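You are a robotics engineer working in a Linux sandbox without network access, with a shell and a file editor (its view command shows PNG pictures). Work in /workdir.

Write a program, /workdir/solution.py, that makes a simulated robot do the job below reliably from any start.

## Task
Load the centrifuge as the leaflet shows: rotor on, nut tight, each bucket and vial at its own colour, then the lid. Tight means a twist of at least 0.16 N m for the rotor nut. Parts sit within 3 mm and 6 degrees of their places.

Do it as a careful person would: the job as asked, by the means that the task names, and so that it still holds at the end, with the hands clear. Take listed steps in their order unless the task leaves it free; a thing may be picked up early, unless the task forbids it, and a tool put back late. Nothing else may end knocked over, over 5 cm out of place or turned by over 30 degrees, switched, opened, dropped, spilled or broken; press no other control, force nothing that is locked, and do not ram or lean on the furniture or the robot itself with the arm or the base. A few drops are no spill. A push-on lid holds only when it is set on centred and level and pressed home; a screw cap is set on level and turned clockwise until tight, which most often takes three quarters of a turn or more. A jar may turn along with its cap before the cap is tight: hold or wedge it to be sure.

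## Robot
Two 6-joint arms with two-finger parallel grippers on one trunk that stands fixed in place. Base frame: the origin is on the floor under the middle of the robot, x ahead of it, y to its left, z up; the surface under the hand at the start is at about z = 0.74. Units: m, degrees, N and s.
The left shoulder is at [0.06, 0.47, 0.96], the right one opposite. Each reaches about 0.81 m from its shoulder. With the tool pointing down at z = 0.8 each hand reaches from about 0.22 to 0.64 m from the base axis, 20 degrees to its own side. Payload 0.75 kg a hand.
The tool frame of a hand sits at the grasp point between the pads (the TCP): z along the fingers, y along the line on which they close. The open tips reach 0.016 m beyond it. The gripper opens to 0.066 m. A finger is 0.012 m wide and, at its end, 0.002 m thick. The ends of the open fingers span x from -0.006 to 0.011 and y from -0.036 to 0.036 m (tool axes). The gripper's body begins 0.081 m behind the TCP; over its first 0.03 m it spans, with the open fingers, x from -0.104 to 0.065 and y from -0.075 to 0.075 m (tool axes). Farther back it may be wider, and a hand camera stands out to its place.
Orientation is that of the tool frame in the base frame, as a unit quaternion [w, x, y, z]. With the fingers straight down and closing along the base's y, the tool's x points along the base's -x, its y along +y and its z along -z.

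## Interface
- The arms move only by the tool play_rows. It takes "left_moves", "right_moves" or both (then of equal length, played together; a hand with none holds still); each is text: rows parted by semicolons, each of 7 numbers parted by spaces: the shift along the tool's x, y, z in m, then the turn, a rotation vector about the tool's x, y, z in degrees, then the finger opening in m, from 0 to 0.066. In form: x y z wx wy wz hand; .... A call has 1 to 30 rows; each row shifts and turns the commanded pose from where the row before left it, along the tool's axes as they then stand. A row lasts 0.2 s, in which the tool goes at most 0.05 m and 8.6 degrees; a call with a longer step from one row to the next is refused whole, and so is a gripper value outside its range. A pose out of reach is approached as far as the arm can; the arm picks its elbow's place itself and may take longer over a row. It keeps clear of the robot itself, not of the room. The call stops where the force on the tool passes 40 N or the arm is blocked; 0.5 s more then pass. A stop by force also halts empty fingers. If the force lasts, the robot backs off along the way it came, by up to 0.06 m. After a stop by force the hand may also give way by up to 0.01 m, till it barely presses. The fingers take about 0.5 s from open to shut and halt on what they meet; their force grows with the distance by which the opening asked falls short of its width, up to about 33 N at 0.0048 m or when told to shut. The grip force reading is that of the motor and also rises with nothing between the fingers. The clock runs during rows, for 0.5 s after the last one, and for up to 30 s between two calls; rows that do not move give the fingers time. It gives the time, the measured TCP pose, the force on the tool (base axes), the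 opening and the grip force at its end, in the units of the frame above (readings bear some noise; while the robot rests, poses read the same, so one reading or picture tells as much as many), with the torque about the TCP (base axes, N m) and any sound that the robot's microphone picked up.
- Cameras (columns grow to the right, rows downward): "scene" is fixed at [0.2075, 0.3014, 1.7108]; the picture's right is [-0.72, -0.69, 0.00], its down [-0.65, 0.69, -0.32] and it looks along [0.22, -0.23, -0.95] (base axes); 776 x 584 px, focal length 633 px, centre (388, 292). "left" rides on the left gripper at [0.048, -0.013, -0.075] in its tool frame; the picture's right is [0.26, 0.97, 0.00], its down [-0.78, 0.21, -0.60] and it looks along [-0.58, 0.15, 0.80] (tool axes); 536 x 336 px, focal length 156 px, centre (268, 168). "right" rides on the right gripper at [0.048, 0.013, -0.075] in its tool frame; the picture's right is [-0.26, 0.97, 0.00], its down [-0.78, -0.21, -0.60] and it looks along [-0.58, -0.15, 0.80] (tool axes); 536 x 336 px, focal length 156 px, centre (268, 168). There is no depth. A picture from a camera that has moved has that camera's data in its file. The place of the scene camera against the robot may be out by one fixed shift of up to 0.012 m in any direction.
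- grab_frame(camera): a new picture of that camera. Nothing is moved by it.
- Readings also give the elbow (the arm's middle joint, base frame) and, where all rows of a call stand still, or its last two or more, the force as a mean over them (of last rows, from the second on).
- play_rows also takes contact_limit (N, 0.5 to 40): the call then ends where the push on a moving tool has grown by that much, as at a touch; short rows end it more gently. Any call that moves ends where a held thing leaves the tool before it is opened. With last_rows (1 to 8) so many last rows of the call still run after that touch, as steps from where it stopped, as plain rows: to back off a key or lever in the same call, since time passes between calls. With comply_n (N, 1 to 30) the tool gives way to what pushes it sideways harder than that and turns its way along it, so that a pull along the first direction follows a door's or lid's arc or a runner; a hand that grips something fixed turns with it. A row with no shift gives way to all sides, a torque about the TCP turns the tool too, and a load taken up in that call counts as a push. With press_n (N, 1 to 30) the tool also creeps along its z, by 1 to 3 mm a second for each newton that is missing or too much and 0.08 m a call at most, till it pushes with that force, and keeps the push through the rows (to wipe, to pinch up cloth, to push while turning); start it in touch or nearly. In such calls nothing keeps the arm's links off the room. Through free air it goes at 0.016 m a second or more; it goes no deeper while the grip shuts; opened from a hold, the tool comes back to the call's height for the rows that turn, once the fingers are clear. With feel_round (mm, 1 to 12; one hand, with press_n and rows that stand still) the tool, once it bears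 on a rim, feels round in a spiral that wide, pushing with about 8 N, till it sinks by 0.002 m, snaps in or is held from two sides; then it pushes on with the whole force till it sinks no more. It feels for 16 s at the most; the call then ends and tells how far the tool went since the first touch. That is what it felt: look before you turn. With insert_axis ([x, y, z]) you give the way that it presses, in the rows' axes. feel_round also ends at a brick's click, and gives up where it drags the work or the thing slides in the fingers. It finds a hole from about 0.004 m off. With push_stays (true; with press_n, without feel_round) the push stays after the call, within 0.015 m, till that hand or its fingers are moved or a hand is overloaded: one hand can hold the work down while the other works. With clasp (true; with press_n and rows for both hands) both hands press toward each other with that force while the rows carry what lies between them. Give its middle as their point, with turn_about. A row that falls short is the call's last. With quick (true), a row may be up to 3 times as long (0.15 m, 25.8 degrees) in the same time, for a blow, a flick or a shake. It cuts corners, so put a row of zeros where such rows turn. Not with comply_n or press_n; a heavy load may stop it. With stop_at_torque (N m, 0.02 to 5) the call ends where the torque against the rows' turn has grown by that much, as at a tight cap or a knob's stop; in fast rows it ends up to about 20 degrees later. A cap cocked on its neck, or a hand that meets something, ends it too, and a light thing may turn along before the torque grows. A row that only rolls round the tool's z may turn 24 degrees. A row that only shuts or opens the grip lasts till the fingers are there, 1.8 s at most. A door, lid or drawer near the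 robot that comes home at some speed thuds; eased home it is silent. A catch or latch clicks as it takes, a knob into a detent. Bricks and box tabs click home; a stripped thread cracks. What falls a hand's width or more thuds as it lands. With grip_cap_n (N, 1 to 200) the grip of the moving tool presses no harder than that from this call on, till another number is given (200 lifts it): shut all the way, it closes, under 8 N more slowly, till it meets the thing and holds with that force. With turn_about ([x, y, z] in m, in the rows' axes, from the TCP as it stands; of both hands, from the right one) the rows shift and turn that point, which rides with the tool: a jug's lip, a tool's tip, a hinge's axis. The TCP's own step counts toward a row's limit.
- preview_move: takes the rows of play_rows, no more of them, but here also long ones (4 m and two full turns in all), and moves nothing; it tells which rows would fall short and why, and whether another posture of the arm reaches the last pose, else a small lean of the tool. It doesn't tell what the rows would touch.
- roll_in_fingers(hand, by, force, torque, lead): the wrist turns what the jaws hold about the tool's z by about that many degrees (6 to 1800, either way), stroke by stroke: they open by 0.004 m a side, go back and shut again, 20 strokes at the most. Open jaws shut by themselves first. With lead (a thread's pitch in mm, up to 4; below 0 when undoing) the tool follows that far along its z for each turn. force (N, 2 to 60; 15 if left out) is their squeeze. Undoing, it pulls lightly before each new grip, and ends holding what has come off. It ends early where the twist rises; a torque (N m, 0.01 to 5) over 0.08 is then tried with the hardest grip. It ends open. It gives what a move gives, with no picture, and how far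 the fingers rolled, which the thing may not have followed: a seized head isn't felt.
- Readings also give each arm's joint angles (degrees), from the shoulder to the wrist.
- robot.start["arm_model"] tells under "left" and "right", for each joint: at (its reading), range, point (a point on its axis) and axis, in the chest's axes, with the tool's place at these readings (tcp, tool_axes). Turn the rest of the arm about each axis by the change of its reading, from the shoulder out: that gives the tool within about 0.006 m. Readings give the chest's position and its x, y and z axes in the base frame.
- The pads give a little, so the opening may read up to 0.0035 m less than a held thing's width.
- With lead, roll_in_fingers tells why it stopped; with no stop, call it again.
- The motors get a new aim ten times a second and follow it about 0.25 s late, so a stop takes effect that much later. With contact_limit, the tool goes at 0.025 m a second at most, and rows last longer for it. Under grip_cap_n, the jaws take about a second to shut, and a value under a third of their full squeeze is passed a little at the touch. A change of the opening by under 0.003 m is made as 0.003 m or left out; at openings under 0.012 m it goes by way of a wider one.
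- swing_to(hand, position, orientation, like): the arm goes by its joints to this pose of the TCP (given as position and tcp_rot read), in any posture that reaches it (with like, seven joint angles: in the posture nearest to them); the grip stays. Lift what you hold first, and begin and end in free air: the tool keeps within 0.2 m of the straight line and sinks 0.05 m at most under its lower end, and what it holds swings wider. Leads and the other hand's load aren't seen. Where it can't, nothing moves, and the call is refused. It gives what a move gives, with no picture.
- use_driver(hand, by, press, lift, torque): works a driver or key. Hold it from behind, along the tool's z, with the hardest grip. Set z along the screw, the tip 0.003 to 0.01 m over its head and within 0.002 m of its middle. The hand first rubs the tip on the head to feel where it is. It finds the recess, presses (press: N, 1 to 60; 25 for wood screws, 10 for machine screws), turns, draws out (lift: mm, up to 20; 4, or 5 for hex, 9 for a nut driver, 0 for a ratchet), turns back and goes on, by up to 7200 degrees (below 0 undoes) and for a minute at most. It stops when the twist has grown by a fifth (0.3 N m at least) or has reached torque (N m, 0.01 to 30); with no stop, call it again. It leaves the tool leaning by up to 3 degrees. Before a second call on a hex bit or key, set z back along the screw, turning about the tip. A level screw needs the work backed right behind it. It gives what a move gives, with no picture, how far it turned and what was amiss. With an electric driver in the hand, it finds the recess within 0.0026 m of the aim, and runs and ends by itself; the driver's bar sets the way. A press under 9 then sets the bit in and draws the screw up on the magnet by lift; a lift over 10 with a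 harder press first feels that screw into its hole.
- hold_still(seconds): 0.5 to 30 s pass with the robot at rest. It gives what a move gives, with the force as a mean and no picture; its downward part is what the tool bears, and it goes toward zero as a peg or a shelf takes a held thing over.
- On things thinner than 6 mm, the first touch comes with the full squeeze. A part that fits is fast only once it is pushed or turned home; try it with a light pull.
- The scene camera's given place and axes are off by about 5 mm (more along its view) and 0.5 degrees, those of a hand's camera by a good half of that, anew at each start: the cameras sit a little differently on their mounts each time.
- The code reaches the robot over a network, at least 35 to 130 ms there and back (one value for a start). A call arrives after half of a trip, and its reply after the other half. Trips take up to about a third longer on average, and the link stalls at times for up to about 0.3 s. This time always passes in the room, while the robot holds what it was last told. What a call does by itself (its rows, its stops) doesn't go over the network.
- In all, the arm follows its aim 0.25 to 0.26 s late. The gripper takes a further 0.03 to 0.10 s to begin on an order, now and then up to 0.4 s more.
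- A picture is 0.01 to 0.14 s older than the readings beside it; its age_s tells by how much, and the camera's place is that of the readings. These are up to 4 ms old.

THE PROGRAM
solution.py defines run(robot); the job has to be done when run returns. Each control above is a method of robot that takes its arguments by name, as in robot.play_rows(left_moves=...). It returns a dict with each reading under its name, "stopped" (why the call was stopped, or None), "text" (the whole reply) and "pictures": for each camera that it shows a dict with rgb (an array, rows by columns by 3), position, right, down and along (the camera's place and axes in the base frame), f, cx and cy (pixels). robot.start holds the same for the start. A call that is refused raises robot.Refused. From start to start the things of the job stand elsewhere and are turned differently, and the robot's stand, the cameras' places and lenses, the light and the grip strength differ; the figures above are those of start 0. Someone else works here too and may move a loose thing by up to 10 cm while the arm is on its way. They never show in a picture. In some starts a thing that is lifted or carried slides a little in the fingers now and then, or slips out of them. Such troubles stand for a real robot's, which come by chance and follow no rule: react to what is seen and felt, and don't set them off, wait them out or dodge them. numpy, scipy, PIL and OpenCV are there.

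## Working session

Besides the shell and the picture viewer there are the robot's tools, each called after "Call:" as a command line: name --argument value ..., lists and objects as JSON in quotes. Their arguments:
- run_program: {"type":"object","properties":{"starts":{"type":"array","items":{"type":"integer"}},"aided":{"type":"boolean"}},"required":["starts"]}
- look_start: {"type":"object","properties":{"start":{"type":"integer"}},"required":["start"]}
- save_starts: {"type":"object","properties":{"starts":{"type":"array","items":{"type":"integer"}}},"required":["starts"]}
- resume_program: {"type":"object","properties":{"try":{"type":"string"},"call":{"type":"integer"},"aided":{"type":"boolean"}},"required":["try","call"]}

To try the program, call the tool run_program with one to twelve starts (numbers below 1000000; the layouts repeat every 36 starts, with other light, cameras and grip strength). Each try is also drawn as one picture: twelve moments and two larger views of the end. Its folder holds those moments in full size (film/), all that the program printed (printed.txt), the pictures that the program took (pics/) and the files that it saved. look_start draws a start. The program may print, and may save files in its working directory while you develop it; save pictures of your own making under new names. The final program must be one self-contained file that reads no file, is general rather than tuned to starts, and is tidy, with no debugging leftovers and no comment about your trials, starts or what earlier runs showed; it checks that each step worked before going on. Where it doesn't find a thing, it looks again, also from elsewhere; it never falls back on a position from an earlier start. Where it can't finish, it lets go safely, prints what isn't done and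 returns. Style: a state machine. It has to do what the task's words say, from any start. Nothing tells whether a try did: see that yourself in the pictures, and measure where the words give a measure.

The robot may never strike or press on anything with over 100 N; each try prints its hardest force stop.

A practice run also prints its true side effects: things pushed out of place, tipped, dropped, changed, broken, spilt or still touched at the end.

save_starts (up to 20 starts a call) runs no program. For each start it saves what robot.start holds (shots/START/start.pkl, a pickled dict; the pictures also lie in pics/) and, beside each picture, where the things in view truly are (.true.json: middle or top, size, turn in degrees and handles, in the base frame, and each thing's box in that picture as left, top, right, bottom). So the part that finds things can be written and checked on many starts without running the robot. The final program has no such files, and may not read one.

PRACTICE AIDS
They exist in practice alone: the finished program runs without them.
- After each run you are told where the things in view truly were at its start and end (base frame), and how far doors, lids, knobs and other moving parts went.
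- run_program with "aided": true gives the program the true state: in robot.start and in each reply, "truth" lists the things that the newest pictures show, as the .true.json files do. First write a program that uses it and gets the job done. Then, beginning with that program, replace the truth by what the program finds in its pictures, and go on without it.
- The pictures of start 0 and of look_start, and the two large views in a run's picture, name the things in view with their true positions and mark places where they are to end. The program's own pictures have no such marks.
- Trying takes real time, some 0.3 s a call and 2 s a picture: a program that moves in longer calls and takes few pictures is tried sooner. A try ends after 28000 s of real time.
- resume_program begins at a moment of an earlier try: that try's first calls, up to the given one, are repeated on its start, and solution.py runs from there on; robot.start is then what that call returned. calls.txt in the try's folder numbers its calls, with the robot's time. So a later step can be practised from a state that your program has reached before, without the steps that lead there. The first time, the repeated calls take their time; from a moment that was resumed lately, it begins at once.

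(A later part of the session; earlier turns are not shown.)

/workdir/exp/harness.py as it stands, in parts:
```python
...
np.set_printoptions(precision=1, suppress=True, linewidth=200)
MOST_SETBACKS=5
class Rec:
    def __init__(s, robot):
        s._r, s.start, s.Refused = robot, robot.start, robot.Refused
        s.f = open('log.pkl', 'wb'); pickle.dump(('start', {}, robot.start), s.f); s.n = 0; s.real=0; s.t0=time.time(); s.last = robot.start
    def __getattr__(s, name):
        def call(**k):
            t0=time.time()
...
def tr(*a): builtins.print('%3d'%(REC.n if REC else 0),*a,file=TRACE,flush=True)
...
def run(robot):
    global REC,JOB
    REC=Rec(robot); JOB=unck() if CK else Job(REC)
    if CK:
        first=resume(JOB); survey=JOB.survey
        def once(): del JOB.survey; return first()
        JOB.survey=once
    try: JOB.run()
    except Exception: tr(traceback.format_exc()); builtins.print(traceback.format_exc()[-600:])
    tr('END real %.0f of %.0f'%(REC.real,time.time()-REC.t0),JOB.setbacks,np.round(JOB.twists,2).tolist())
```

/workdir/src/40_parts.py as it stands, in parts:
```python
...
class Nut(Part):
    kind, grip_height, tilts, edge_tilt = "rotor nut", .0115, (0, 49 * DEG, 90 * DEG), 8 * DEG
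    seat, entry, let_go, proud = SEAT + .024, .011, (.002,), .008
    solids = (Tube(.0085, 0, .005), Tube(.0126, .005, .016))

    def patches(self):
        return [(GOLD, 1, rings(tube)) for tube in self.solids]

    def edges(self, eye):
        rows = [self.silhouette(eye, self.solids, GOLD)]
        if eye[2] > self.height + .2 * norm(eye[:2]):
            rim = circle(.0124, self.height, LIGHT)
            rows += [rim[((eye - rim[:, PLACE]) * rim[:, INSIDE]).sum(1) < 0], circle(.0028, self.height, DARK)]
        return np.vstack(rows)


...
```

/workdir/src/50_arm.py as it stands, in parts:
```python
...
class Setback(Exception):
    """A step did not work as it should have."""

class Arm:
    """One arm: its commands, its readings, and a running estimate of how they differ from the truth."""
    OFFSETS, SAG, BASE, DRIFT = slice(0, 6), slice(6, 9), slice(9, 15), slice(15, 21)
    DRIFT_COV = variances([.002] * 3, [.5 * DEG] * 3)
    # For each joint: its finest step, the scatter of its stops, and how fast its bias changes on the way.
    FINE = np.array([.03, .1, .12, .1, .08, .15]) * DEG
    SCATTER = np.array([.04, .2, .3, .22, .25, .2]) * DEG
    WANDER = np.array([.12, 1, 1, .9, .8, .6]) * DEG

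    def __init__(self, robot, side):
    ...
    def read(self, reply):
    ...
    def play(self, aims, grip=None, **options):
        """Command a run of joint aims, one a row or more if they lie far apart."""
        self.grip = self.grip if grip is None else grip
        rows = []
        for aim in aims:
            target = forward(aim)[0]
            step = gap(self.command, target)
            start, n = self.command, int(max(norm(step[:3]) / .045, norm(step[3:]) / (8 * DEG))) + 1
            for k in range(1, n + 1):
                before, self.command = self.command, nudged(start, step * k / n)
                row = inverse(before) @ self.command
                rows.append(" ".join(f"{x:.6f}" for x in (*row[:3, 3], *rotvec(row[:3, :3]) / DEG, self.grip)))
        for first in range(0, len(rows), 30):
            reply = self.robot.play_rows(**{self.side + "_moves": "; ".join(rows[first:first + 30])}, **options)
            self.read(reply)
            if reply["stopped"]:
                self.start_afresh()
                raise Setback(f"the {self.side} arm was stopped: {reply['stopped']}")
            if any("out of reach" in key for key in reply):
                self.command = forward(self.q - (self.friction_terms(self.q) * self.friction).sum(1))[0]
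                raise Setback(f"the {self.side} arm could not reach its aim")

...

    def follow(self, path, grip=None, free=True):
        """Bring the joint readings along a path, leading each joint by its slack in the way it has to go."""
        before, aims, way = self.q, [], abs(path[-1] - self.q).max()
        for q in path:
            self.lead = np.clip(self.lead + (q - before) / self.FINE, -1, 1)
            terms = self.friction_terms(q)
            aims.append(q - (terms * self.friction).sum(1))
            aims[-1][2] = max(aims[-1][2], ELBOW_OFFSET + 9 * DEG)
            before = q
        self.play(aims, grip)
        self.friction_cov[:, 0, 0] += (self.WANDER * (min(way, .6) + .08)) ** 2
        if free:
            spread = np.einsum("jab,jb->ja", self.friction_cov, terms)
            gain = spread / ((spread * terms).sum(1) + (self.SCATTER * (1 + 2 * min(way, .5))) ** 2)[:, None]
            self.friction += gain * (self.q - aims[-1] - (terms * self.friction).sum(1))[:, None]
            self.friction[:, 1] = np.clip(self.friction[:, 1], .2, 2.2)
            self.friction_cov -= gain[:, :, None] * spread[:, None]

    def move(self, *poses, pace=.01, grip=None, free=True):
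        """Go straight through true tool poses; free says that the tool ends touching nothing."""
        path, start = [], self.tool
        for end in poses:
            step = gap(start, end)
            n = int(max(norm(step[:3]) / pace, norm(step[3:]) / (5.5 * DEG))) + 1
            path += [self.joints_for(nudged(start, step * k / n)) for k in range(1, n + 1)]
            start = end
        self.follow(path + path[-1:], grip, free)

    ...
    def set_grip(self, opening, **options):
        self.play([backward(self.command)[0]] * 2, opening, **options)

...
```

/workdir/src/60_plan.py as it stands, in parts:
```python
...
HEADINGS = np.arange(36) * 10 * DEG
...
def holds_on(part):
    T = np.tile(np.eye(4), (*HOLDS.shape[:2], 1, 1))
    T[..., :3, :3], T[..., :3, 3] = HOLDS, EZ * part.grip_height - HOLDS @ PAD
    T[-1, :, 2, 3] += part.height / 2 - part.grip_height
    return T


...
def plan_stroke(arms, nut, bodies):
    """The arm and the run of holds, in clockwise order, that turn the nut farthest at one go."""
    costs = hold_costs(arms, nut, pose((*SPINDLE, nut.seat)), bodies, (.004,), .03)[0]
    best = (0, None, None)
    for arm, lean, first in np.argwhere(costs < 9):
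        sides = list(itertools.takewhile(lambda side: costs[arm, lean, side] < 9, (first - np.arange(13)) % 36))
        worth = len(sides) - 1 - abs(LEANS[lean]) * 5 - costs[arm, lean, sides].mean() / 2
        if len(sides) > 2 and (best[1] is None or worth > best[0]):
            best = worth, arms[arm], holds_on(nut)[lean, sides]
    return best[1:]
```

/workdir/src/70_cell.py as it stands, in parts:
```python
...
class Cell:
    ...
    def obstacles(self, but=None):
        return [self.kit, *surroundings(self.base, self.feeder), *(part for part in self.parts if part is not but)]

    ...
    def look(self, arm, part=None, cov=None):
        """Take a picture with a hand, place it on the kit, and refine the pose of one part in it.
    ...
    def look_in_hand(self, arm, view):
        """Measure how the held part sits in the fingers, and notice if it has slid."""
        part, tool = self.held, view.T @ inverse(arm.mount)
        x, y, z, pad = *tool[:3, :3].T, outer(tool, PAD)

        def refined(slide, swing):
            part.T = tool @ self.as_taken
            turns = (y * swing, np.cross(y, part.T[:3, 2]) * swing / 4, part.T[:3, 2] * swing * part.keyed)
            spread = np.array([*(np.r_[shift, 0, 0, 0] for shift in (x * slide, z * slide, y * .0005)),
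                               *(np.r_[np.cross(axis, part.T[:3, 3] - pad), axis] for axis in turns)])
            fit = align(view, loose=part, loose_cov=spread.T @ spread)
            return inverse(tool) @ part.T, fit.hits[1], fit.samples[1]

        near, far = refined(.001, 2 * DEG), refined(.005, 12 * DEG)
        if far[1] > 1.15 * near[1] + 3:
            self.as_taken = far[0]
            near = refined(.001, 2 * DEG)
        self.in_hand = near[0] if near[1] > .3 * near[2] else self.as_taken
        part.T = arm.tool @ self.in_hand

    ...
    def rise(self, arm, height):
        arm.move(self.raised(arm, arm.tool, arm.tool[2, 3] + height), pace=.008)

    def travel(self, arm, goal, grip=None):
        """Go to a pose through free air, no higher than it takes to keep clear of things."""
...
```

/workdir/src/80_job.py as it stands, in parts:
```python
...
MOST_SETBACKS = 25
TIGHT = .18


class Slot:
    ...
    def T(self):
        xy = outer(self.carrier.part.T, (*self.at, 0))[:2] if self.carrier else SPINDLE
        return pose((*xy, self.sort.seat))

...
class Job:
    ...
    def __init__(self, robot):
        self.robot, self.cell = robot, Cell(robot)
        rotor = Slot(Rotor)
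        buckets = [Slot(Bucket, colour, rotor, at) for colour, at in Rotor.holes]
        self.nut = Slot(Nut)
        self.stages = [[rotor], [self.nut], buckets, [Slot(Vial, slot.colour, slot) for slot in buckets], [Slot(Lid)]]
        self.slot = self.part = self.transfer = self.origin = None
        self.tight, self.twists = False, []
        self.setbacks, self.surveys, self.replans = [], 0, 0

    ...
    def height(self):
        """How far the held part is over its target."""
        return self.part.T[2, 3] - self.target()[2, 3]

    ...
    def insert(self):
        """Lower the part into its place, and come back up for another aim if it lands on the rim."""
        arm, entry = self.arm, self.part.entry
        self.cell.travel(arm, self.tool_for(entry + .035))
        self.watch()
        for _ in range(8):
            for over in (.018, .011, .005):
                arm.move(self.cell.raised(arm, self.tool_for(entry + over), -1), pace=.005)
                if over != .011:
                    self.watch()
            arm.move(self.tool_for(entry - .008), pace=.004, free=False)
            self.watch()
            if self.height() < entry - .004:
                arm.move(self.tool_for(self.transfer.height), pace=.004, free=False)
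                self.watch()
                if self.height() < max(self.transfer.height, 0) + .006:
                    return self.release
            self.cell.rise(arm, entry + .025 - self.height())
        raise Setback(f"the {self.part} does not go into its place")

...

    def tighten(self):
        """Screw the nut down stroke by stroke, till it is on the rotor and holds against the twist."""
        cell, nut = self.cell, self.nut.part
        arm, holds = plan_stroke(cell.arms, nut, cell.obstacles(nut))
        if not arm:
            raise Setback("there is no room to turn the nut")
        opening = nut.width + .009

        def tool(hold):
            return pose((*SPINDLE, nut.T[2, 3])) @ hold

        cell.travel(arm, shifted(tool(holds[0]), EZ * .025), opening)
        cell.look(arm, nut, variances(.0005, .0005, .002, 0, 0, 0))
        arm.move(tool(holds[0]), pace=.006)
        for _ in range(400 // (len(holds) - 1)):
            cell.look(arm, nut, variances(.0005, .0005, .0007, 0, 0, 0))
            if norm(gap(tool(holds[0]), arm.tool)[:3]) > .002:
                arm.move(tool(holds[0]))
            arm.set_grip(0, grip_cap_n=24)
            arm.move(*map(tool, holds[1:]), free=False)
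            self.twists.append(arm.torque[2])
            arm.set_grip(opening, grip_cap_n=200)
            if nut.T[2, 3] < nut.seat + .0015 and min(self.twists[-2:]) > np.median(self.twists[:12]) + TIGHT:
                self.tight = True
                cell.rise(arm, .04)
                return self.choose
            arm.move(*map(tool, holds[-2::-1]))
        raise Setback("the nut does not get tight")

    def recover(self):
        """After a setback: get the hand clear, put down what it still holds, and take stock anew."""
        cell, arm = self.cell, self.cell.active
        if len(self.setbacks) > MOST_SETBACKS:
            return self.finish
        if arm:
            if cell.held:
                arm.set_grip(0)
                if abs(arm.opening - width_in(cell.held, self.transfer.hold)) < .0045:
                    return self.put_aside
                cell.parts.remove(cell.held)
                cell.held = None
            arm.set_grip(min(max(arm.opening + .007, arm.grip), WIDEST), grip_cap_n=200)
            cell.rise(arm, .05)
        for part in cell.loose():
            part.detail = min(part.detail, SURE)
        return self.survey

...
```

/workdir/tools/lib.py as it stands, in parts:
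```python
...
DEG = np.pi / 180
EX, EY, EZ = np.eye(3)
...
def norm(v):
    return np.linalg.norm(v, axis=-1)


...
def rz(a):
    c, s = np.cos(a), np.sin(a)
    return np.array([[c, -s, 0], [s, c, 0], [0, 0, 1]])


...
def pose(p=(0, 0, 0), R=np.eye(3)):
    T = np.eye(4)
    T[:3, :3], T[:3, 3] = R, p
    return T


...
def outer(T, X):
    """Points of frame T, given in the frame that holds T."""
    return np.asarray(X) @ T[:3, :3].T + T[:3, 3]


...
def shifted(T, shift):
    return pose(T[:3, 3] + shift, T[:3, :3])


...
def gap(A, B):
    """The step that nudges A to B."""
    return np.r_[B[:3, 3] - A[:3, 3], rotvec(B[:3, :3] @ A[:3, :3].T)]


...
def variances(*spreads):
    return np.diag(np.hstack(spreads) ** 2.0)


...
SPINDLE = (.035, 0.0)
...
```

Call:
run_program --starts '[7,0]'

```text
start 7: the program ran to its end; ended at 2887 s after 1054 calls; force stops 0; side effects: none; picture: runs/021_start7/film.png
truly, at the start (base frame, m): white centrifuge middle [0.467, 0.05, 0.814], turned -90.0 degrees; rotor middle [0.564, -0.171, 0.762], turned -138.0 degrees; red bucket middle [0.415, -0.11, 0.773], turned 90.0 degrees; red vial middle [0.383, 0.198, 0.78], turned 90.0 degrees; red bucket middle [0.29, -0.233, 0.773], turned 130.0 degrees; red vial middle [0.273, 0.203, 0.77], turned 4.0 degrees; blue bucket middle [0.365, -0.205, 0.773], turned 149.0 degrees; blue vial middle [0.309, 0.244, 0.78], turned -160.0 degrees; blue bucket middle [0.326, -0.064, 0.773], turned -100.0 degrees; blue vial middle [0.39, 0.299, 0.78], turned 106.0 degrees; centrifuge lid middle [0.545, 0.288, 0.778], turned -60.0 degrees; rotor nut middle [0.304, 0.365, 0.748], turned 115.0 degrees; green kit board middle [0.445, 0.05, 0.758], turned -90.0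 degrees; sample label middle [0.536, -0.335, 0.815], turned -90.0 degrees; label feeder middle [0.571, -0.335, 0.777], turned -90.0 degrees
truly, at the end (base frame, m): white centrifuge middle [0.468, 0.051, 0.814], turned -91.0 degrees; rotor middle [0.48, 0.051, 0.854], turned -91.0 degrees; red bucket middle [0.415, -0.109, 0.773], turned 90.0 degrees; red vial middle [0.383, 0.199, 0.78], turned 90.0 degrees; red bucket middle [0.29, -0.232, 0.773], turned 130.0 degrees; red vial middle [0.273, 0.203, 0.77], turned 4.0 degrees; blue bucket middle [0.365, -0.204, 0.773], turned 149.0 degrees; blue vial middle [0.31, 0.245, 0.78], turned -160.0 degrees; blue bucket middle [0.326, -0.063, 0.773], turned -101.0 degrees; blue vial middle [0.391, 0.3, 0.78], turned 106.0 degrees; centrifuge lid middle [0.546, 0.288, 0.778], turned -60.0 degrees; rotor nut middle [0.48, 0.051, 0.874], turned 43.0 degrees; brown mailer front wall middle [0.317, -0.64, 0.741], turned to 0.0 degrees (shut 90.0, open 0.0); brown mailer right front ear middle [0.319, -0.775, 0.741], turned to -0.0 degrees (shut 90.0, open 0.0); brown mailer left front ear middle [0.318, -0.505, 0.741], turned to -0.0 degrees (shut 90.0, open 0.0); brown mailer middle [0.415, -0.64, 0.741], turned -90.0 degrees
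truly, parts that move: brown mailer left front ear turns from 90 (shut) to 0 (open) degrees: -0 at the start, -0 to -0 on the way, -0 at the end; brown mailer left wall top turns from 90 (shut) to 0 (open) degrees: 0 at the start, 0 to 0 on the way, 0 at the end; brown mailer left inner wall turns from 90 (shut) to 0 (open) degrees: 0 at the start, 0 to 0 on the way, 0 at the end; brown mailer left outer wall turns from 90 (shut) to 0 (open) degrees: 0 at the start, 0 to 0 on the way, 0 at the end; brown mailer front wall turns from 90 (shut) to 0 (open) degrees: 0 at the start, 0 to 0 on the way, 0 at the end; brown mailer right front ear turns from 90 (shut) to 0 (open) degrees: -0 at the start, -0 to -0 on the way, -0 at the end
Not done, as the nut does not get tight. Not in place: blue bucket, blue bucket, red bucket, red bucket, blue vial, blue vial, red vial, red vial, lid. The rotor nut is not tight.

start 0: the program ran to its end; ended at 2063 s after 851 calls; force stops 0; side effects: none; picture: runs/021_start0/film.png
truly, at the start (base frame, m): white centrifuge middle [0.484, 0.048, 0.814], turned -91.0 degrees; rotor middle [0.553, -0.174, 0.762], turned -74.0 degrees; red bucket middle [0.43, -0.111, 0.773], turned 89.0 degrees; red vial middle [0.402, 0.197, 0.78], turned 89.0 degrees; red bucket middle [0.368, -0.208, 0.773], turned 36.0 degrees; red vial middle [0.319, 0.174, 0.78], turned 133.0 degrees; blue bucket middle [0.429, -0.176, 0.773], turned 89.0 degrees; blue vial middle [0.273, 0.209, 0.748], turned 112.0 degrees; blue bucket middle [0.325, -0.066, 0.773], turned 125.0 degrees; blue vial middle [0.402, 0.249, 0.78], turned 89.0 degrees; centrifuge lid middle [0.58, 0.287, 0.778], turned -66.0 degrees; rotor nut middle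 [0.347, 0.304, 0.758], turned -148.0 degrees; green kit board middle [0.462, 0.049, 0.758], turned -91.0 degrees; green lead middle [0.589, 0.445, 0.743]; sample label middle [0.536, -0.335, 0.815], turned -90.0 degrees; label feeder middle [0.571, -0.335, 0.777], turned -90.0 degrees
truly, at the end (base frame, m): white centrifuge middle [0.485, 0.049, 0.814], turned -91.0 degrees; rotor middle [0.498, 0.049, 0.854], turned -91.0 degrees; red bucket middle [0.43, -0.111, 0.773], turned 89.0 degrees; red vial middle [0.402, 0.197, 0.78], turned 89.0 degrees; red bucket middle [0.369, -0.208, 0.773], turned 36.0 degrees; red vial middle [0.32, 0.174, 0.78], turned 133.0 degrees; blue bucket middle [0.429, -0.176, 0.773], turned 89.0 degrees; blue vial middle [0.273, 0.209, 0.748], turned 112.0 degrees; blue bucket middle [0.326, -0.066, 0.773], turned 125.0 degrees; blue vial middle [0.403, 0.249, 0.78], turned 89.0 degrees; centrifuge lid middle [0.583, 0.288, 0.777], turned -66.0 degrees; rotor nut middle [0.498, 0.049, 0.874], turned -138.0 degrees; brown mailer left front ear middle [0.318, -0.505, 0.741], turned to -0.0 degrees (shut 90.0, open 0.0); brown mailer left wall top middle [0.415, -0.465, 0.741], turned to 0.0 degrees (shut 90.0, open 0.0); brown mailer left inner wall middle [0.415, -0.431, 0.741], turned to 0.0 degrees (shut 90.0, open 0.0); brown mailer left outer wall middle [0.415, -0.5, 0.741], turned to 0.0 degrees (shut 90.0, open 0.0)
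truly, parts that move: brown mailer left front ear turns from 90 (shut) to 0 (open) degrees: -0 at the start, -0 to -0 on the way, -0 at the end; brown mailer left wall top turns from 90 (shut) to 0 (open) degrees: 0 at the start, 0 to 0 on the way, 0 at the end; brown mailer left inner wall turns from 90 (shut) to 0 (open) degrees: 0 at the start, 0 to 0 on the way, 0 at the end; brown mailer left outer wall turns from 90 (shut) to 0 (open) degrees: 0 at the start, 0 to 0 on the way, 0 at the end; brown mailer front wall turns from 90 (shut) to 0 (open) degrees: 0 at the start, 0 to 0 on the way, 0 at the end; brown mailer right front ear turns from 90 (shut) to 0 (open) degrees: -0 at the start, -0 to -0 on the way, -0 at the end
Not done, as the nut does not get tight. Not in place: blue bucket, blue bucket, red bucket, red bucket, blue vial, blue vial, red vial, red vial, lid. The rotor nut is not tight.
```

```bash
cd /workdir; for s in 7 0; do tail -1 runs/021_start$s/trace.txt | cut -c1-700; done; awk '/== insert/{n++} n>=2' runs/021_start7/trace.txt | head -60 | cut -c1-150; grep "rotor nut [0-9]*/" runs/021_start7/trace.txt | awk '{printf "%s ", $NF}' | cut -c1-400
```

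```text
1054 END real 4600 of 4681 ['the nut does not get tight', 'the nut does not get tight', 'the nut does not get tight', 'the left arm was stopped: stopped in row 25 (left hand): the held thing left the tool; the commanded pose is now the measured one', 'the nut does not get tight', 'the nut does not get tight'] [0.09, 0.03, 0.13, 0.11, 0.1, 0.1, 0.08, 0.1, 0.11, 0.13, 0.08, 0.12, 0.12, 0.11, 0.12, -0.04, 0.08, 0.35, 0.24, 0.21, 0.27, 0.26, 0.23, 0.29, 0.25, 0.22, 0.32, 0.22, 0.27, 0.28, 0.23, 0.21, 0.26, 0.27, 0.28, 0.27, 0.29, 0.22, 0.27, 0.24, 0.21, 0.25, 0.28, 0.24, 0.28, 0.18, 0.26, 0.21, 0.25, 0.27, 0.25, 0.27, 0.23, 0.28, 0.24, 0.27, 0.29, 0.24, 0.29, 0.21, 0.26, 0.24, 0.3, 0.23, 0.26, 0
851 END real 3402 of 3483 ['the right arm was stopped: stopped in row 10 (right hand): the held thing left the tool; the commanded pose is now the measured one', 'the rotor nut does not go into its place', 'the nut does not get tight', 'the left arm was stopped: stopped in row 25 (left hand): the held thing left the tool; the commanded pose is now the measured one', 'the nut does not get tight', 'the nut does not get tight'] [0.11, 0.11, 0.14, 0.11, 0.09, 0.07, 0.11, 0.11, 0.12, 0.13, 0.11, 0.09, 0.09, 0.1, 0.12, 0.1, 0.13, 0.34, 0.18, 0.1, 0.24, 0.23, 0.21, 0.26, 0.22, 0.24, 0.22, 0.27, 0.25, 0.28, 0.32, 0.14, 0.29, 0.26, 0.17, 0.2, 0.2, 0.17, 0.2, 0.15, 0.23, 0.16, 0.19, 0.15, 0.14, 0.07, 
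 71 == insert t115 
 73   look 680/898 d[-0.2 -0.4 -0.6]0.3
 73     held 88/92 89/92[-0.1  0.  -0.5][-0.1 -0.7  0. ] off[-2.4 -2.8 40.6]t0.5
 74   move err [-2.  -0.4 -2.4] 0.6 F [ 15.4 -14.1  -1.4] tq-0.01 op24.5
 75   look 647/847 d[0.3 0.2 0.1]0.1
 75     held 88/95 91/93[ 0.1  0.1 -0.3][-0.1  0.1  0. ] off[-1.8  0.  26.4]t1.2
 76   move err [0.1 0.2 0. ] 0.1 F [ 14.9 -13.5  -1.7] tq0.00 op24.5
 77   move err [ 0.1 -0.4 -0.1] 0.1 F [ 0.4 -1.2  3.2] tq-0.02 op24.5
 78   look 650/818 d[-0.  -0.2 -0.3]0.1
 78     held 91/94 86/93[ 0.1 -0.  -0.6][-0.1 -0.3  0. ] off[-0.1 -0.6 15.8]t0.5
 79   move err [ 1.  -1.5  7.3] 0.9 F [ 1.2 -0.9 10.9] tq0.06 op24.5
 80   look 624/802 d[-0.2  0.2 -0. ]0.1
 80     held 84/92 91/94[ 0.3  0.  -0.4][-0.1  3.6  0. ] off[ 1.1 -1.4 10.1]t3.1
 81   move err [ 0.4 -1.1  1.2] 0.4 F [ 6.2 -6.1 -3.8] tq0.02 op24.5
 82   move err [ 0.4 -0.3 -0.9] 0.3 F [ 14.  -13.7   0.3] tq0.00 op24.5
 83   look 675/859 d[ 0.3 -0.1  0.4]0.1
 83     held 82/94 85/92[ 0.2 -0.  -0.5][-0.1  3.2  0. ] off[ 0.7 -0.5 28.6]t0.4
 84   move err [-0.2 -0.  -2.7] 0.3 F [-6.2  5.8 -0.4] tq-0.01 op24.5
 85   move err [-0.5 -0.9  0.7] 0.4 F [-0.1  0.1  3.1] tq-0.01 op24.5
 86   look 647/818 d[-0.1  0.  -0.2]0.1
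 86     held 81/92 88/92[ 0.2  0.1 -0.2][-0.1  3.7  0. ] off[-0.6 -0.8 16.2]t0.7
 87   move err [ 0.8 -0.5  3.2] 0.4 F [ 5.3 -5.1 10.8] tq0.03 op24.5
 88   look 617/776 d[-0.3  0.2 -0.2]0.0
 88     held 87/94 90/94[ 0.4 -0.  -0.6][-0.1  2.4  0. ] off[ 0.2 -0.3  6.3]t1.5
 89   move err [-0.1 -0.2  4.4] 0.5 F [-12.5  13.4   2.2] tq-0.02 op24.5
 90   look 620/773 d[ 0.   0.1 -0.1]0.1
 90     held 84/95 89/94[ 0.4 -0.1 -0.7][-0.2  1.8  0. ] off[-0.  -0.2  6.4]t1.0
 90 == release t134 
 92   move err [ 0.1 -0.3  3.2] 0.2 F [ 1.7 -1.9 -5.8] tq0.00 op32.6
 92 == check t138 rotor nut[ 35.  -0. 130.] t0 d895
 93   look 710/916 d[-0.2 -0.5  0.1]0.1 rotor nut 66/83 [ 1.  -0.2 -0.4]0.7 z121.6
 93 == choose t138 
 93 == tighten t138 
 95   look 791/913 d[ 0.  -1.1  0. ]0.3 rotor nut 78/87 [-0.4  0.5  0.3]0.0 z121.9
 96   move err [ 0.2  1.1 -0.3] 0.2 F [  9.5 -10.7   1.3] tq0.03 op32.6
 97   look 641/787 d[ 0.1  0.2 -0.1]0.1 rotor nut 86/99 [-0.1  0.2  0.5]0.0 z122.4
 99   move err [-0.7 -1.7 -1.2] 0.3 F [-14.8  10.9   0.3] tq0.09 op24.3
101   move err [1.4 0.1 0.1] 0.3 F [-12.6  15.6  -1.3] tq-0.04 op34.4
102   look 638/800 d[-0.4 -0.4 -0.3]0.2 rotor nut 87/99 [-0.2 -0.2  0. ]0.0 z122.4
104   move err [-1.1 -1.9 -0.5] 0.1 F [-7.2  4.7 -1.9] tq0.03 op24.3
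106   move err [-0.5  0.4  0.6] 0.4 F [-12.4  14.3  -0.5] tq-0.06 op34.4
107   look 647/807 d[-0.1 -0.3  0.1]0.1 rotor nut 86/98 [-0.2 -0.1 -0.1]0.0 z122.3
109   move err [-0.6 -0.7  0.4] 0.3 F [-16.5  14.3   1. ] tq0.13 op24.5
111   move err [ 0.7  0.1 -2.2] 0.2 F [-12.5  14.4  -1.4] tq-0.09 op34.6
112   look 633/791 d[-0.3 -0.5 -0.3]0.2 rotor nut 87/100 [-0.1 -0.2 -0.2]0.0 z122.2
113   move err [ 0.3 -0.3 -0.8] 0.2 F [ 17.3 -18.7   0.2] tq0.10 op34.6
115   move err [-1.1 -1.8 -0.8] 0.2 F [-14.5  10.6   0.3] tq0.11 op24.3
117   move err [-0.5  0.   1.4] 0.2 F [-4.4  4.9  0.9] tq0.03 op34.4
118   look 666/812 d[-0.1 -0.3  0.2]0.1 rotor nut 83/97 [-0.1 -0.1 -0.2]0.0 z122.0
120   move err [-0.6 -1.   1.4] 0.2 F [-16.6  12.9  -0.3] tq0.10 op24.3
122   move err [-0.4 -0.  -1.2] 0.2 F [-12.9  14.7  -1.3] tq-0.05 op34.4
123   look 621/793 d[-0.2 -0.2 -0.1]0.1 rotor nut 90/99 [-0.1 -0.  -0.2]0.0 z121.8
125   move err [-0.9 -0.5 -1.2] 0.7 F [-15.2  10.7  -2.1] tq0.10 op24.5
127   move err [ 0.4 -0.3  0.7] 0.1 F [-12.3  14.7  -1.4] tq-0.05 op34.6
128   look 666/807 d[-0.1 -0.2 -0. ]0.1 rotor nut 78/97 [ 0.  -0.1 -0.4]0.0 z121.4
130   move err [-1.  -1.7  0.8] 0.4 F [-14.5  10.4  -2.1] tq0.08 op24.3
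132   move err [-0.5  0.8 -0.9] 0.2 F [-12.7  14.2  -1.8] tq-0.08 op34.4
133   look 648/798 d[-0.1 -0.3  0.2]0.1 rotor nut 86/98 [-0.2  0.1 -0.2]0.0 z121.2
135   move err [-0.9 -1.2 -0.8] 1.0 F [-15.8  12.7  -0.2] tq0.10 op24.3
137   move err [ 0.4  0.1 -1.4] 0.1 F [-11.   12.6  -2.7] tq-0.07 op34.4
z-10.8 z-11.4 z-10.4 z0.0 z0.0 z0.0 z0.0 z121.6 z121.9 z122.4 z122.4 z122.3 z122.2 z122.0 z121.8 z121.4 z121.2 z120.7 z120.3 z119.9 z119.6 z119.3 z118.9 z118.5 z118.3 z118.0 z117.7 z117.4 z117.3 z117.3 z117.1 z117.1 z117.0 z117.1 z117.1 z117.1 z117.1 z117.0 z117.0 z117.0 z116.9 z117.0 z116.7 z116.9 z116.9 z116.9 z117.0 z117.0 z116.9 z116.9 z116.9 z116.8 z116.9 z116.8 z116.9 z116.9 z116.8 z116.8 z1
```

```bash
cd /workdir; grep -n -B6 -A42 "left the tool" runs/021_start0/trace.txt | head -75 | cut -d- -f2- | cut -c1-220
```

```text
 20   look 61/69 d[-0.2 -0.   0.2]0.1 rotor 398/434 [-0. -0.  0.]0.0 z-0.0
 22   look 61/69 d[-0.   0.1  0.1]0.0 rotor 357/384 [-0. -0.  0.]0.0 z-0.0
 23   move err [-1.4 -0.2 -5.7] 0.6 F [ 3.3  0.4 -9.1] tq-0.04 op31.2
 24   look 42/58 d[ 0.2 -0.2  0.4]0.1
 24     held 359/385 358/385[-0.  -0.  -0.1][-0.2 -0.3 -0.1]
 24 == set_down t43 
26: 25    !! [('stopped', 'stopped in row 10 (right hand): the held thing left the tool; the commanded pose is now the measured one'), ('stopped in row 10 (right hand)', 'the held thing left the tool; the commanded pose 
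27: 25 SETBACK the right arm was stopped: stopped in row 10 (right hand): the held thing left the tool; the commanded pose is now the measured one
 25 == recover t47 
 28   move err [-1.6  3.5  5. ] 1.2 F [-13.1 -13.6  -5. ] tq0.00 op6.0
 28 == survey t51 
 32   stock - [] + ['rotor[  48. -161.   12.] t0 d511']
 32 == choose t58 
 32 == approach t58 rotor[  48. -161.   12.] t0 d511
 32   plan right lean 38 cost 4.7 op46 [35.  0. 93.] 0.0 True
 34   look 63/83 d[-2.5  0.  -0.6]0.7
 34   stock - [] + []
 34 == grasp t66 
 35   move err [ 0.1 -2.4 -3.6] 0.6 F [-9.2 -4.1  2.6] tq0.24 op46.1
 36   look2 45/67 d[ 2.4  1.1 -1.3]0.2 rotor 457/481 [1.3 0.8 0. ]0.3 z0.0
 37   move err [ 1.2 -1.1 -1.6] 0.4 F [1.5 0.8 3.2] tq0.22 op46.1
 38   look 52/64 d[0.1 0.7 0. ]0.2 rotor 366/390 [0.1 0.7 0. ]0.0 z0.0
 39   move err [ 1.4 -0.2  2.6] 0.5 F [ 7.6  4.1 -6.3] tq-0.09 op46.1
 40   move err [ 0.4 -2.  -1. ] 0.4 F [-1.6 -0.9  3.3] tq0.13 op46.1
 42   look 50/61 d[ 0.   0.2 -0. ]0.1 rotor 331/347 [0.3 0.4 0. ]0.1 z0.0
 43   move err [-3.4 -1.3 -5. ] 0.8 F [ 0.7  1.1 -9.3] tq-0.19 op31.1
 44   look 36/41 d[-1.4 -0.3  1. ]0.1
 44     held 337/350 336/350[-0.   0.1 -0. ][ 0.  -0.2  0. ]
 44 == insert t76 
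 46   look 156/200 d[1.  0.3 1.2]0.3
 46     held 304/350 304/350[ 0.   0.  -0.1][ 0.  -0.2  0. ] off[-7.8  1.5 44.6]t1.0
 47   move err [-0.8 -1.6 -5.1] 0.8 F [2.4 2.7 1.6] tq0.05 op31.1
 48   look 152/204 d[ 0.  -0.3 -0.1]0.1
 48     held 303/350 305/350[ 0.   0.  -0.1][ 0.1 -0.2  0. ] off[-1.1 -2.  31.7]t0.8
 49   move err [-0.3  0.1 -0.4] 0.4 F [2.2 1.8 2.8] tq0.00 op31.0
 50   move err [-0.7  0.5 -0.6] 0.2 F [0.7 2.  1.9] tq0.01 op31.0
 51   look 136/212 d[0.2 0.1 0.1]0.1
 51     held 304/350 304/350[ 0.1  0.1 -0. ][ 0.1 -0.2  0.6] off[-0.7  0.5 23.4]t0.2
 52   move err [-0.2 -0.   0.8] 0.2 F [1.5 2.9 1.3] tq0.02 op31.0
 53   look 123/198 d[-0.2  0.2  1. ]0.3
 53     held 305/351 304/351[ 0.2  0.1 -0. ][ 0.1 -0.1  0.6] off[-0.4  0.1 12.8]t0.2
 54   move err [0.1 0.5 1. ] 0.2 F [0.  1.1 4. ] tq0.02 op31.0
 55   look 115/177 d[-0.2 -0.   0.3]0.1
 55     held 328/350 321/350[ 0.2  0.1 -0. ][ 0.2 -0.1  0.6] off[-0.1  0.5  1.3]t0.1
 55 == release t89 
 57   move err [0.8 1.2 6.8] 0.8 F [ 0.  -0.6 -6.5] tq-0.01 op39.0
 57 == check t92 rotor[ 35.   1. 105.] t0 d915
 58   look 176/252 d[ 0.4  0.  -0.4]0.1 rotor 435/464 [ 0.7 -0.3  0.8]0.4 z93.8
 58 == choose t92 
 58 == approach t92 rotor nut[-118.  254.    8.] t0 d574
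-
488   move err [0.7 1.9 0.6] 1.6 F [-15.4  11.7   0.4] tq0.20 op24.6
490   move err [-1.  -1.4  0.5] 0.3 F [-12.2  16.7  -0.8] tq-0.11 op34.7
491   look 571/675 d[-0.1  0.   0.1]0.1 rotor nut 94/100 [-0. -0.  0.]0.0 z118.3
493   move err [0.6 1.9 0.5] 1.6 F [-16.   11.    0.5] tq0.18 op24.6
495   move err [ 0.3 -0.4 -1.5] 0.2 F [ 4.1 -4.1  2.3] tq0.05 op34.7
496   look 551/660 d[ 0.  -0.1 -0.1]0.1 rotor nut 97/101 [ 0.1  0.  -0.1]0.0 z118.3
431:498    !! [('stopped', 'stopped in row 25 (left hand): the held thing left the tool; the commanded pose is now the measured one'), ('stopped in row 25 (left hand)', 'the held thing left the tool; the commanded pose i
432:498 SETBACK the left arm was stopped: stopped in row 25 (left hand): the held thing left the tool; the commanded pose is now the measured one
498 == recover t1101 
500   move err [-2.9  0.1  8.3] 0.8 F [-13.7   9.6  -1.9] tq0.06 op6.0
500 == survey t1104 
504   stock - [] + []
504 == choose t1112 
504 == tighten t1112 
506   look 598/695 d[-0.2 -0.1 -0. ]0.1 rotor nut 97/98 [ 0.  0. -0.]0.0 z118.2
507   move err [-0.2  0.6 -5.6] 0.6 F [ 15.7 -20.7  -0.4] tq0.06 op34.0
508   look 508/626 d[-0.   0.2  0.2]0.0 rotor nut 96/101 [ 0.  0. -0.]0.0 z118.2
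509   move err [ 0.2 -0.1  0.7] 0.2 F [-1.6  0.9 -5.3] tq-0.11 op34.0
511   move err [-0.  -2.8  2.9] 0.2 F [-8.6  6.4  0.9] tq0.15 op24.5
513   move err [-0.4 -0.3 -1.1] 0.2 F [-6.3  6.7  0.1] tq0.01 op34.5
514   look 555/660 d[-0.   0.2  0. ]0.1 rotor nut 94/100 [-0.1 -0.   0.1]0.0 z118.3
516   move err [ 0.4 -1.4  0.5] 0.3 F [-16.1  12.2  -2.9] tq0.24 op24.6
518   move err [ 0.5  0.7 -0. ] 0.1 F [-12.9  16.6  -1.6] tq-0.12 op34.5
519   look 561/662 d[-0.1  0.1 -0. ]0.0 rotor nut 98/102 [-0. -0.  0.]0.0 z118.3
```

```bash
cd /workdir; awk '/== approach.*rotor nut/{n++} n==1' runs/021_start0/trace.txt | grep -E "held|==|plan|SETB" | cut -c1-150 | head -42
```

```text
 58 == approach t92 rotor nut[-118.  254.    8.] t0 d574
 58   plan left lean 15 cost 1.7 op39 [ 35.   0. 117.] 0.002 True
 61 == grasp t102 
 71     held 78/89 81/88[ 0.1 -0.2 -0.9][-0.1 -0.9  0. ]
 71 == insert t111 
 73     held 84/92 85/92[ 1.7 -0.3  1.1][-0.   1.5  0. ] off[-12.   -7.9  33.1]t4.3
 75     held 85/93 86/93[ 1.7 -0.2  1.1][-0.   1.5  0. ] off[-2.9  0.1 22.6]t0.8
 78     held 84/93 85/93[ 1.7 -0.2  1. ][-0.   1.5  0. ] off[-0.2  0.3 18.1]t0.2
 80     held 79/93 81/93[ 1.8 -0.3  1. ][ 0.   1.8 -0. ] off[0.2 0.  7.2]t0.3
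 83     held 79/89 81/89[ 1.6 -0.4  2.7][-0.   1.7  0. ] off[ 0.1 -1.7 29.4]t0.2
 86     held 83/90 80/89[ 1.7 -0.5  2.7][ 0.   2.2 -0. ] off[ 0.1  0.8 13.7]t0.3
 88     held 57/92 79/90 82/90[ 0. -0. -0.][ 0.  0. -0.] SLID[ 3.2 -0.2  2.6][ 0.2  8.9 -0. ] off[-0.1  0.2  8.1]t6.1
 91     held 83/88 83/89[-0.1 -0.1  0.1][ 0.1 -0.3 -0. ] off[ 1.2 -0.  28.8]t0.4
 94     held 84/90 86/91[ 0.1  0.  -0.1][-0.   0.1  0. ] off[-0.4 -0.5 16.8]t0.2
 96     held 86/90 85/89[-0.   0.   0.1][-0.1  0.2  0.1] off[ 0.2 -0.1  7.1]t0.0
 99     held 77/88 86/90[ 0.2 -0.1  1.9][-0.1 -0.1  0. ] off[-0.2 -0.8 27.7]t0.4
102     held 84/88 86/88[ 0.  -0.2  2.1][-0.  -0.1  0. ] off[-0.3 -0.7 16.5]t0.3
104     held 33/86 74/84 74/84[-0. -0.  0.][ 0.  0. -0.] SLID[ 2.  -0.1  1.4][ 0.1 10.5 -0. ] off[ 0.1 -0.2 10.9]t9.9
107     held 75/86 76/86[-0.4  0.1  0.4][-0.1 -3.8  0. ] off[ 0.7  0.  29.5]t3.8
110     held 77/86 78/86[-0.3  0.   0.2][-0.  -3.8  0. ] off[ 0.9  1.3 16.2]t0.3
112     held 71/84 70/84[ 0.5  0.  -0.6][ 0.  1. -0.] off[ 0.9 -0.4 11.1]t4.1
115     held 75/84 75/84[ 0.6  0.1 -0.5][-0.   1.8  0. ] off[ 1.1  0.2 30.1]t0.7
118     held 72/84 72/84[ 0.7  0.  -0.6][-0.  2.  0.] off[-0.   0.7 13.9]t0.1
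120     held 73/84 72/84[ 0.7  0.  -0.7][ 0.   1.8 -0. ] off[ 0.1 -0.   7.2]t0.3
123     held 74/83 74/83[ 0.6 -0.   0.3][-0.   1.2  0. ] off[ 1.1 -0.5 27.2]t0.5
126     held 72/83 73/83[ 0.5 -0.1  0.4][ 0.   1.2 -0. ] off[ 0.9 -0.1 16.2]t0.0
128     held 66/82 64/80[ 1.4 -0.1 -0.5][ 0.   6.2 -0. ] off[ 0.6 -0.5 10.9]t4.2
131     held 68/82 63/78[ 1.6  0.  -0.6][-0.   6.7  0. ] off[-0.9 -0.4 29.9]t0.8
134     held 65/81 64/80[ 1.5 -0.1 -0.5][ 0.1  6.6 -0. ] off[ 0.8  0.2 16.2]t0.2
136     held 70/82 70/82[ 1.6 -0.1 -0.5][ 0.   6.3 -0. ] off[-0.1  0.   7.3]t0.7
137 SETBACK the rotor nut does not go into its place
137 == recover t173 
138 == put_aside t174 
140     held 68/82 68/82[ 1.3 -0.2  0.1][ 0.1  4.9 -0.1]
140 == set_down t176 
142     held 66/83 68/83[ 1.5 -0.2  0.1][ 0.1  5.1 -0. ] off[-1.4  1.5 23.7]t0.4
144     held 69/83 69/83[ 1.5 -0.2  0.1][ 0.1  5.2 -0.1] off[-0.4  1.  10.9]t0.2
146     held 70/83 70/83[ 1.5 -0.2  0.1][ 0.1  5.3 -0. ] off[0.2 0.6 2. ]t0.1
148     held 70/83 68/82[ 1.4 -0.2  0.2][ 0.1  5.3 -0. ] off[ 1.8 -1.1  1.9]t0.5
148 == release t187 
150 == check t190 rotor nut[-66. -79.  63.] t0 d1125
151 == choose t190 
```

```bash
cd /workdir; python - <<'EOF'
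p='/workdir/src/50_arm.py'; s=open(p).read()
s=s.replace("norm(step[3:]) / (5.5 * DEG))) + 1\n            path","norm(step[3:]) / (7.7 * DEG))) + 1\n            path")
s=s.replace("norm(step[3:]) / (8 * DEG))) + 1","norm(step[3:]) / (8.5 * DEG))) + 1")
s=s.replace('''class Arm:
''','''class TorqueReached(Setback):
    """A turn ended at the torque that it was given as its limit."""


class Arm:
''',1)
s=s.replace('''                raise Setback(f"the {self.side} arm was stopped: {reply['stopped']}")
''','''                tight = "stop_at_torque" in options and "torque" in reply["stopped"]
                raise (TorqueReached if tight else Setback)(f"the {self.side} arm was {reply['stopped']}")
''')
s=s.replace("def follow(self, path, grip=None, free=True):","def follow(self, path, grip=None, free=True, **options):").replace("self.play(aims, grip)\n","self.play(aims, grip, **options)\n")
s=s.replace("def move(self, *poses, pace=.01, grip=None, free=True):","def move(self, *poses, pace=.01, grip=None, free=True, **options):").replace("self.follow(path + path[-1:], grip, free)","self.follow(path + path[-1:], grip, free, **options)")
open(p,'w').write(s)

p='/workdir/src/60_plan.py'; s=open(p).read()
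s=s.replace('''"""The arm and the run of holds, in clockwise order, that turn the nut farthest at one go."""''','''"""The arm, the hold to begin with and the clockwise angle that turn the nut farthest at one go."""''')
s=s.replace("best = (0, None, None)\n    for arm, lean","best = (0, None, None, 0)\n    for arm, lean")
s=s.replace("holds_on(nut)[lean, sides]","holds_on(nut)[lean, first], HEADINGS[len(sides) - 1]")
open(p,'w').write(s)

p='/workdir/src/70_cell.py'; s=open(p).read()
s=s.replace('''        if far[1] > 1.15 * near[1] + 3:
''','''        moved = norm(outer(near[0], part.points) - outer(self.as_taken, part.points)).max()
        if far[1] > 1.15 * near[1] + 3 or (moved > .0015 and far[1] > max(.95 * near[1], .6 * far[2])):
''')
open(p,'w').write(s)

p='/workdir/src/40_parts.py'; s=open(p).read()
s=s.replace("(.002,), .008","(.002,), .009")
open(p,'w').write(s)

p='/workdir/src/80_job.py'; s=open(p).read()
s=s.replace("if self.height() < entry - .004:","if self.height() < max(entry - .004, self.part.proud):")
s=s.replace("if self.height() < max(self.transfer.height, 0) + .006:","if self.height() < max(self.transfer.height + .005, self.part.proud):")
i=s.index("    def tighten"); j=s.index("    def recover")
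s=s[:i]+'''    def tighten(self):
        """Screw the nut down stroke by stroke, till it sits on the rotor and bears the twist twice running."""
        cell, nut = self.cell, self.nut.part
        arm, hold, arc = plan_stroke(cell.arms, nut, cell.obstacles(nut))
        if not arm:
            raise Setback("there is no room to turn the nut")
        opening, borne = nut.width + .009, 0
        angles = np.linspace(0, arc, int(arc / (7.3 * DEG)) + 2)

        def tool(angle):
            return pose((*SPINDLE, nut.T[2, 3]), rz(-angle)) @ hold

        cell.travel(arm, shifted(tool(0), EZ * .025), opening)
        for _ in range(int(NUT_TURNS * 2 * np.pi / arc)):
            cell.look(arm, nut, variances(.0005, .0005, .001, 0, 0, 0))
            for _ in range(2):
                if norm(gap(tool(0), arm.tool)[:3]) > .0022:
                    arm.move(tool(0), pace=.006)
            arm.set_grip(0)
            if abs(arm.opening - nut.width) > .004:
                raise Setback("the nut is not between the fingers")
            try:
                arm.move(*map(tool, angles[1:]), free=False, stop_at_torque=TIGHT)
                borne = 0
            except TorqueReached:
                borne += 1
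            arm.set_grip(opening)
            if borne >= 2 and nut.T[2, 3] < nut.seat + .003:
                self.tight = True
                cell.rise(arm, .04)
                return self.choose
            reached = min(angles, key=lambda angle: norm(gap(tool(angle), arm.tool)))
            arm.move(*map(tool, angles[angles <= max(reached - .01, 0)][::-1]))
        raise Setback("the nut does not get tight")

'''+s[j:]
s=s.replace("TIGHT = .18\n","TIGHT, NUT_TURNS = .2, 9\n").replace("self.tight, self.twists = False, []","self.tight = False").replace(", grip_cap_n=200)",")")
open(p,'w').write(s)

p='/workdir/exp/harness.py'; s=open(p).read()
s=s.replace(",np.round(JOB.twists,2).tolist())",")")
s=s.replace("            t0=time.time()\n","            t0=time.time()\n            if t0-s.t0>MAXREAL: raise KeyboardInterrupt\n").replace("MOST_SETBACKS=5","MOST_SETBACKS=5; MAXREAL=1500")
s=s.replace("    except Exception: tr","    except KeyboardInterrupt: tr('CUT'); builtins.print('cut')\n    except Exception: tr")
open(p,'w').write(s)
EOF
python build.py --ck runs/021_start7/ck_93.pkl exp/harness.py
```

```text
(no output)
```

Call:
resume_program --try "021_start7" --call 93

```text
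start 7: the program ran to its end; ended at 757 s after 381 calls; force stops 0; side effects: none; picture: runs/022_start7/film.png
truly, at the start (base frame, m): white centrifuge middle [0.467, 0.05, 0.814], turned -90.0 degrees; rotor middle [0.564, -0.171, 0.762], turned -138.0 degrees; red bucket middle [0.415, -0.11, 0.773], turned 90.0 degrees; red vial middle [0.383, 0.198, 0.78], turned 90.0 degrees; red bucket middle [0.29, -0.233, 0.773], turned 130.0 degrees; red vial middle [0.273, 0.203, 0.77], turned 4.0 degrees; blue bucket middle [0.365, -0.205, 0.773], turned 149.0 degrees; blue vial middle [0.309, 0.244, 0.78], turned -160.0 degrees; blue bucket middle [0.326, -0.064, 0.773], turned -100.0 degrees; blue vial middle [0.39, 0.299, 0.78], turned 106.0 degrees; centrifuge lid middle [0.545, 0.288, 0.778], turned -60.0 degrees; rotor nut middle [0.304, 0.365, 0.748], turned 115.0 degrees; green kit board middle [0.445, 0.05, 0.758], turned -90.0 degrees; sample label middle [0.536, -0.335, 0.815], turned -90.0 degrees; label feeder middle [0.571, -0.335, 0.777], turned -90.0 degrees
truly, at the end (base frame, m): white centrifuge middle [0.467, 0.05, 0.814], turned -90.0 degrees; rotor middle [0.48, 0.05, 0.854], turned -91.0 degrees; red bucket middle [0.479, 0.011, 0.839], turned 93.0 degrees; red vial middle [0.479, 0.012, 0.85], turned 90.0 degrees; red bucket middle [0.481, 0.09, 0.839], turned 133.0 degrees; red vial middle [0.481, 0.09, 0.85], turned 11.0 degrees; blue bucket middle [0.439, 0.051, 0.839], turned 124.0 degrees; blue vial middle [0.44, 0.051, 0.85], turned -171.0 degrees; blue bucket middle [0.521, 0.049, 0.839], turned -93.0 degrees; blue vial middle [0.521, 0.049, 0.85], turned 66.0 degrees; centrifuge lid middle [0.481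, 0.049, 0.883], turned -80.0 degrees; rotor nut middle [0.48, 0.05, 0.874], turned 44.0 degrees; brown mailer left front ear middle [0.318, -0.505, 0.741], turned to -0.0 degrees (shut 90.0, open 0.0); brown mailer left wall top middle [0.415, -0.465, 0.741], turned to 0.0 degrees (shut 90.0, open 0.0); brown mailer left inner wall middle [0.415, -0.431, 0.741], turned to 0.0 degrees (shut 90.0, open 0.0); brown mailer left outer wall middle [0.415, -0.5, 0.741], turned to 0.0 degrees (shut 90.0, open 0.0)
truly, parts that move: brown mailer left front ear turns from 90 (shut) to 0 (open) degrees: -0 at the start, -0 to -0 on the way, -0 at the end; brown mailer left wall top turns from 90 (shut) to 0 (open) degrees: 0 at the start, 0 to 0 on the way, 0 at the end; brown mailer left inner wall turns from 90 (shut) to 0 (open) degrees: 0 at the start, 0 to 0 on the way, 0 at the end; brown mailer left outer wall turns from 90 (shut) to 0 (open) degrees: 0 at the start, 0 to 0 on the way, 0 at the end
```

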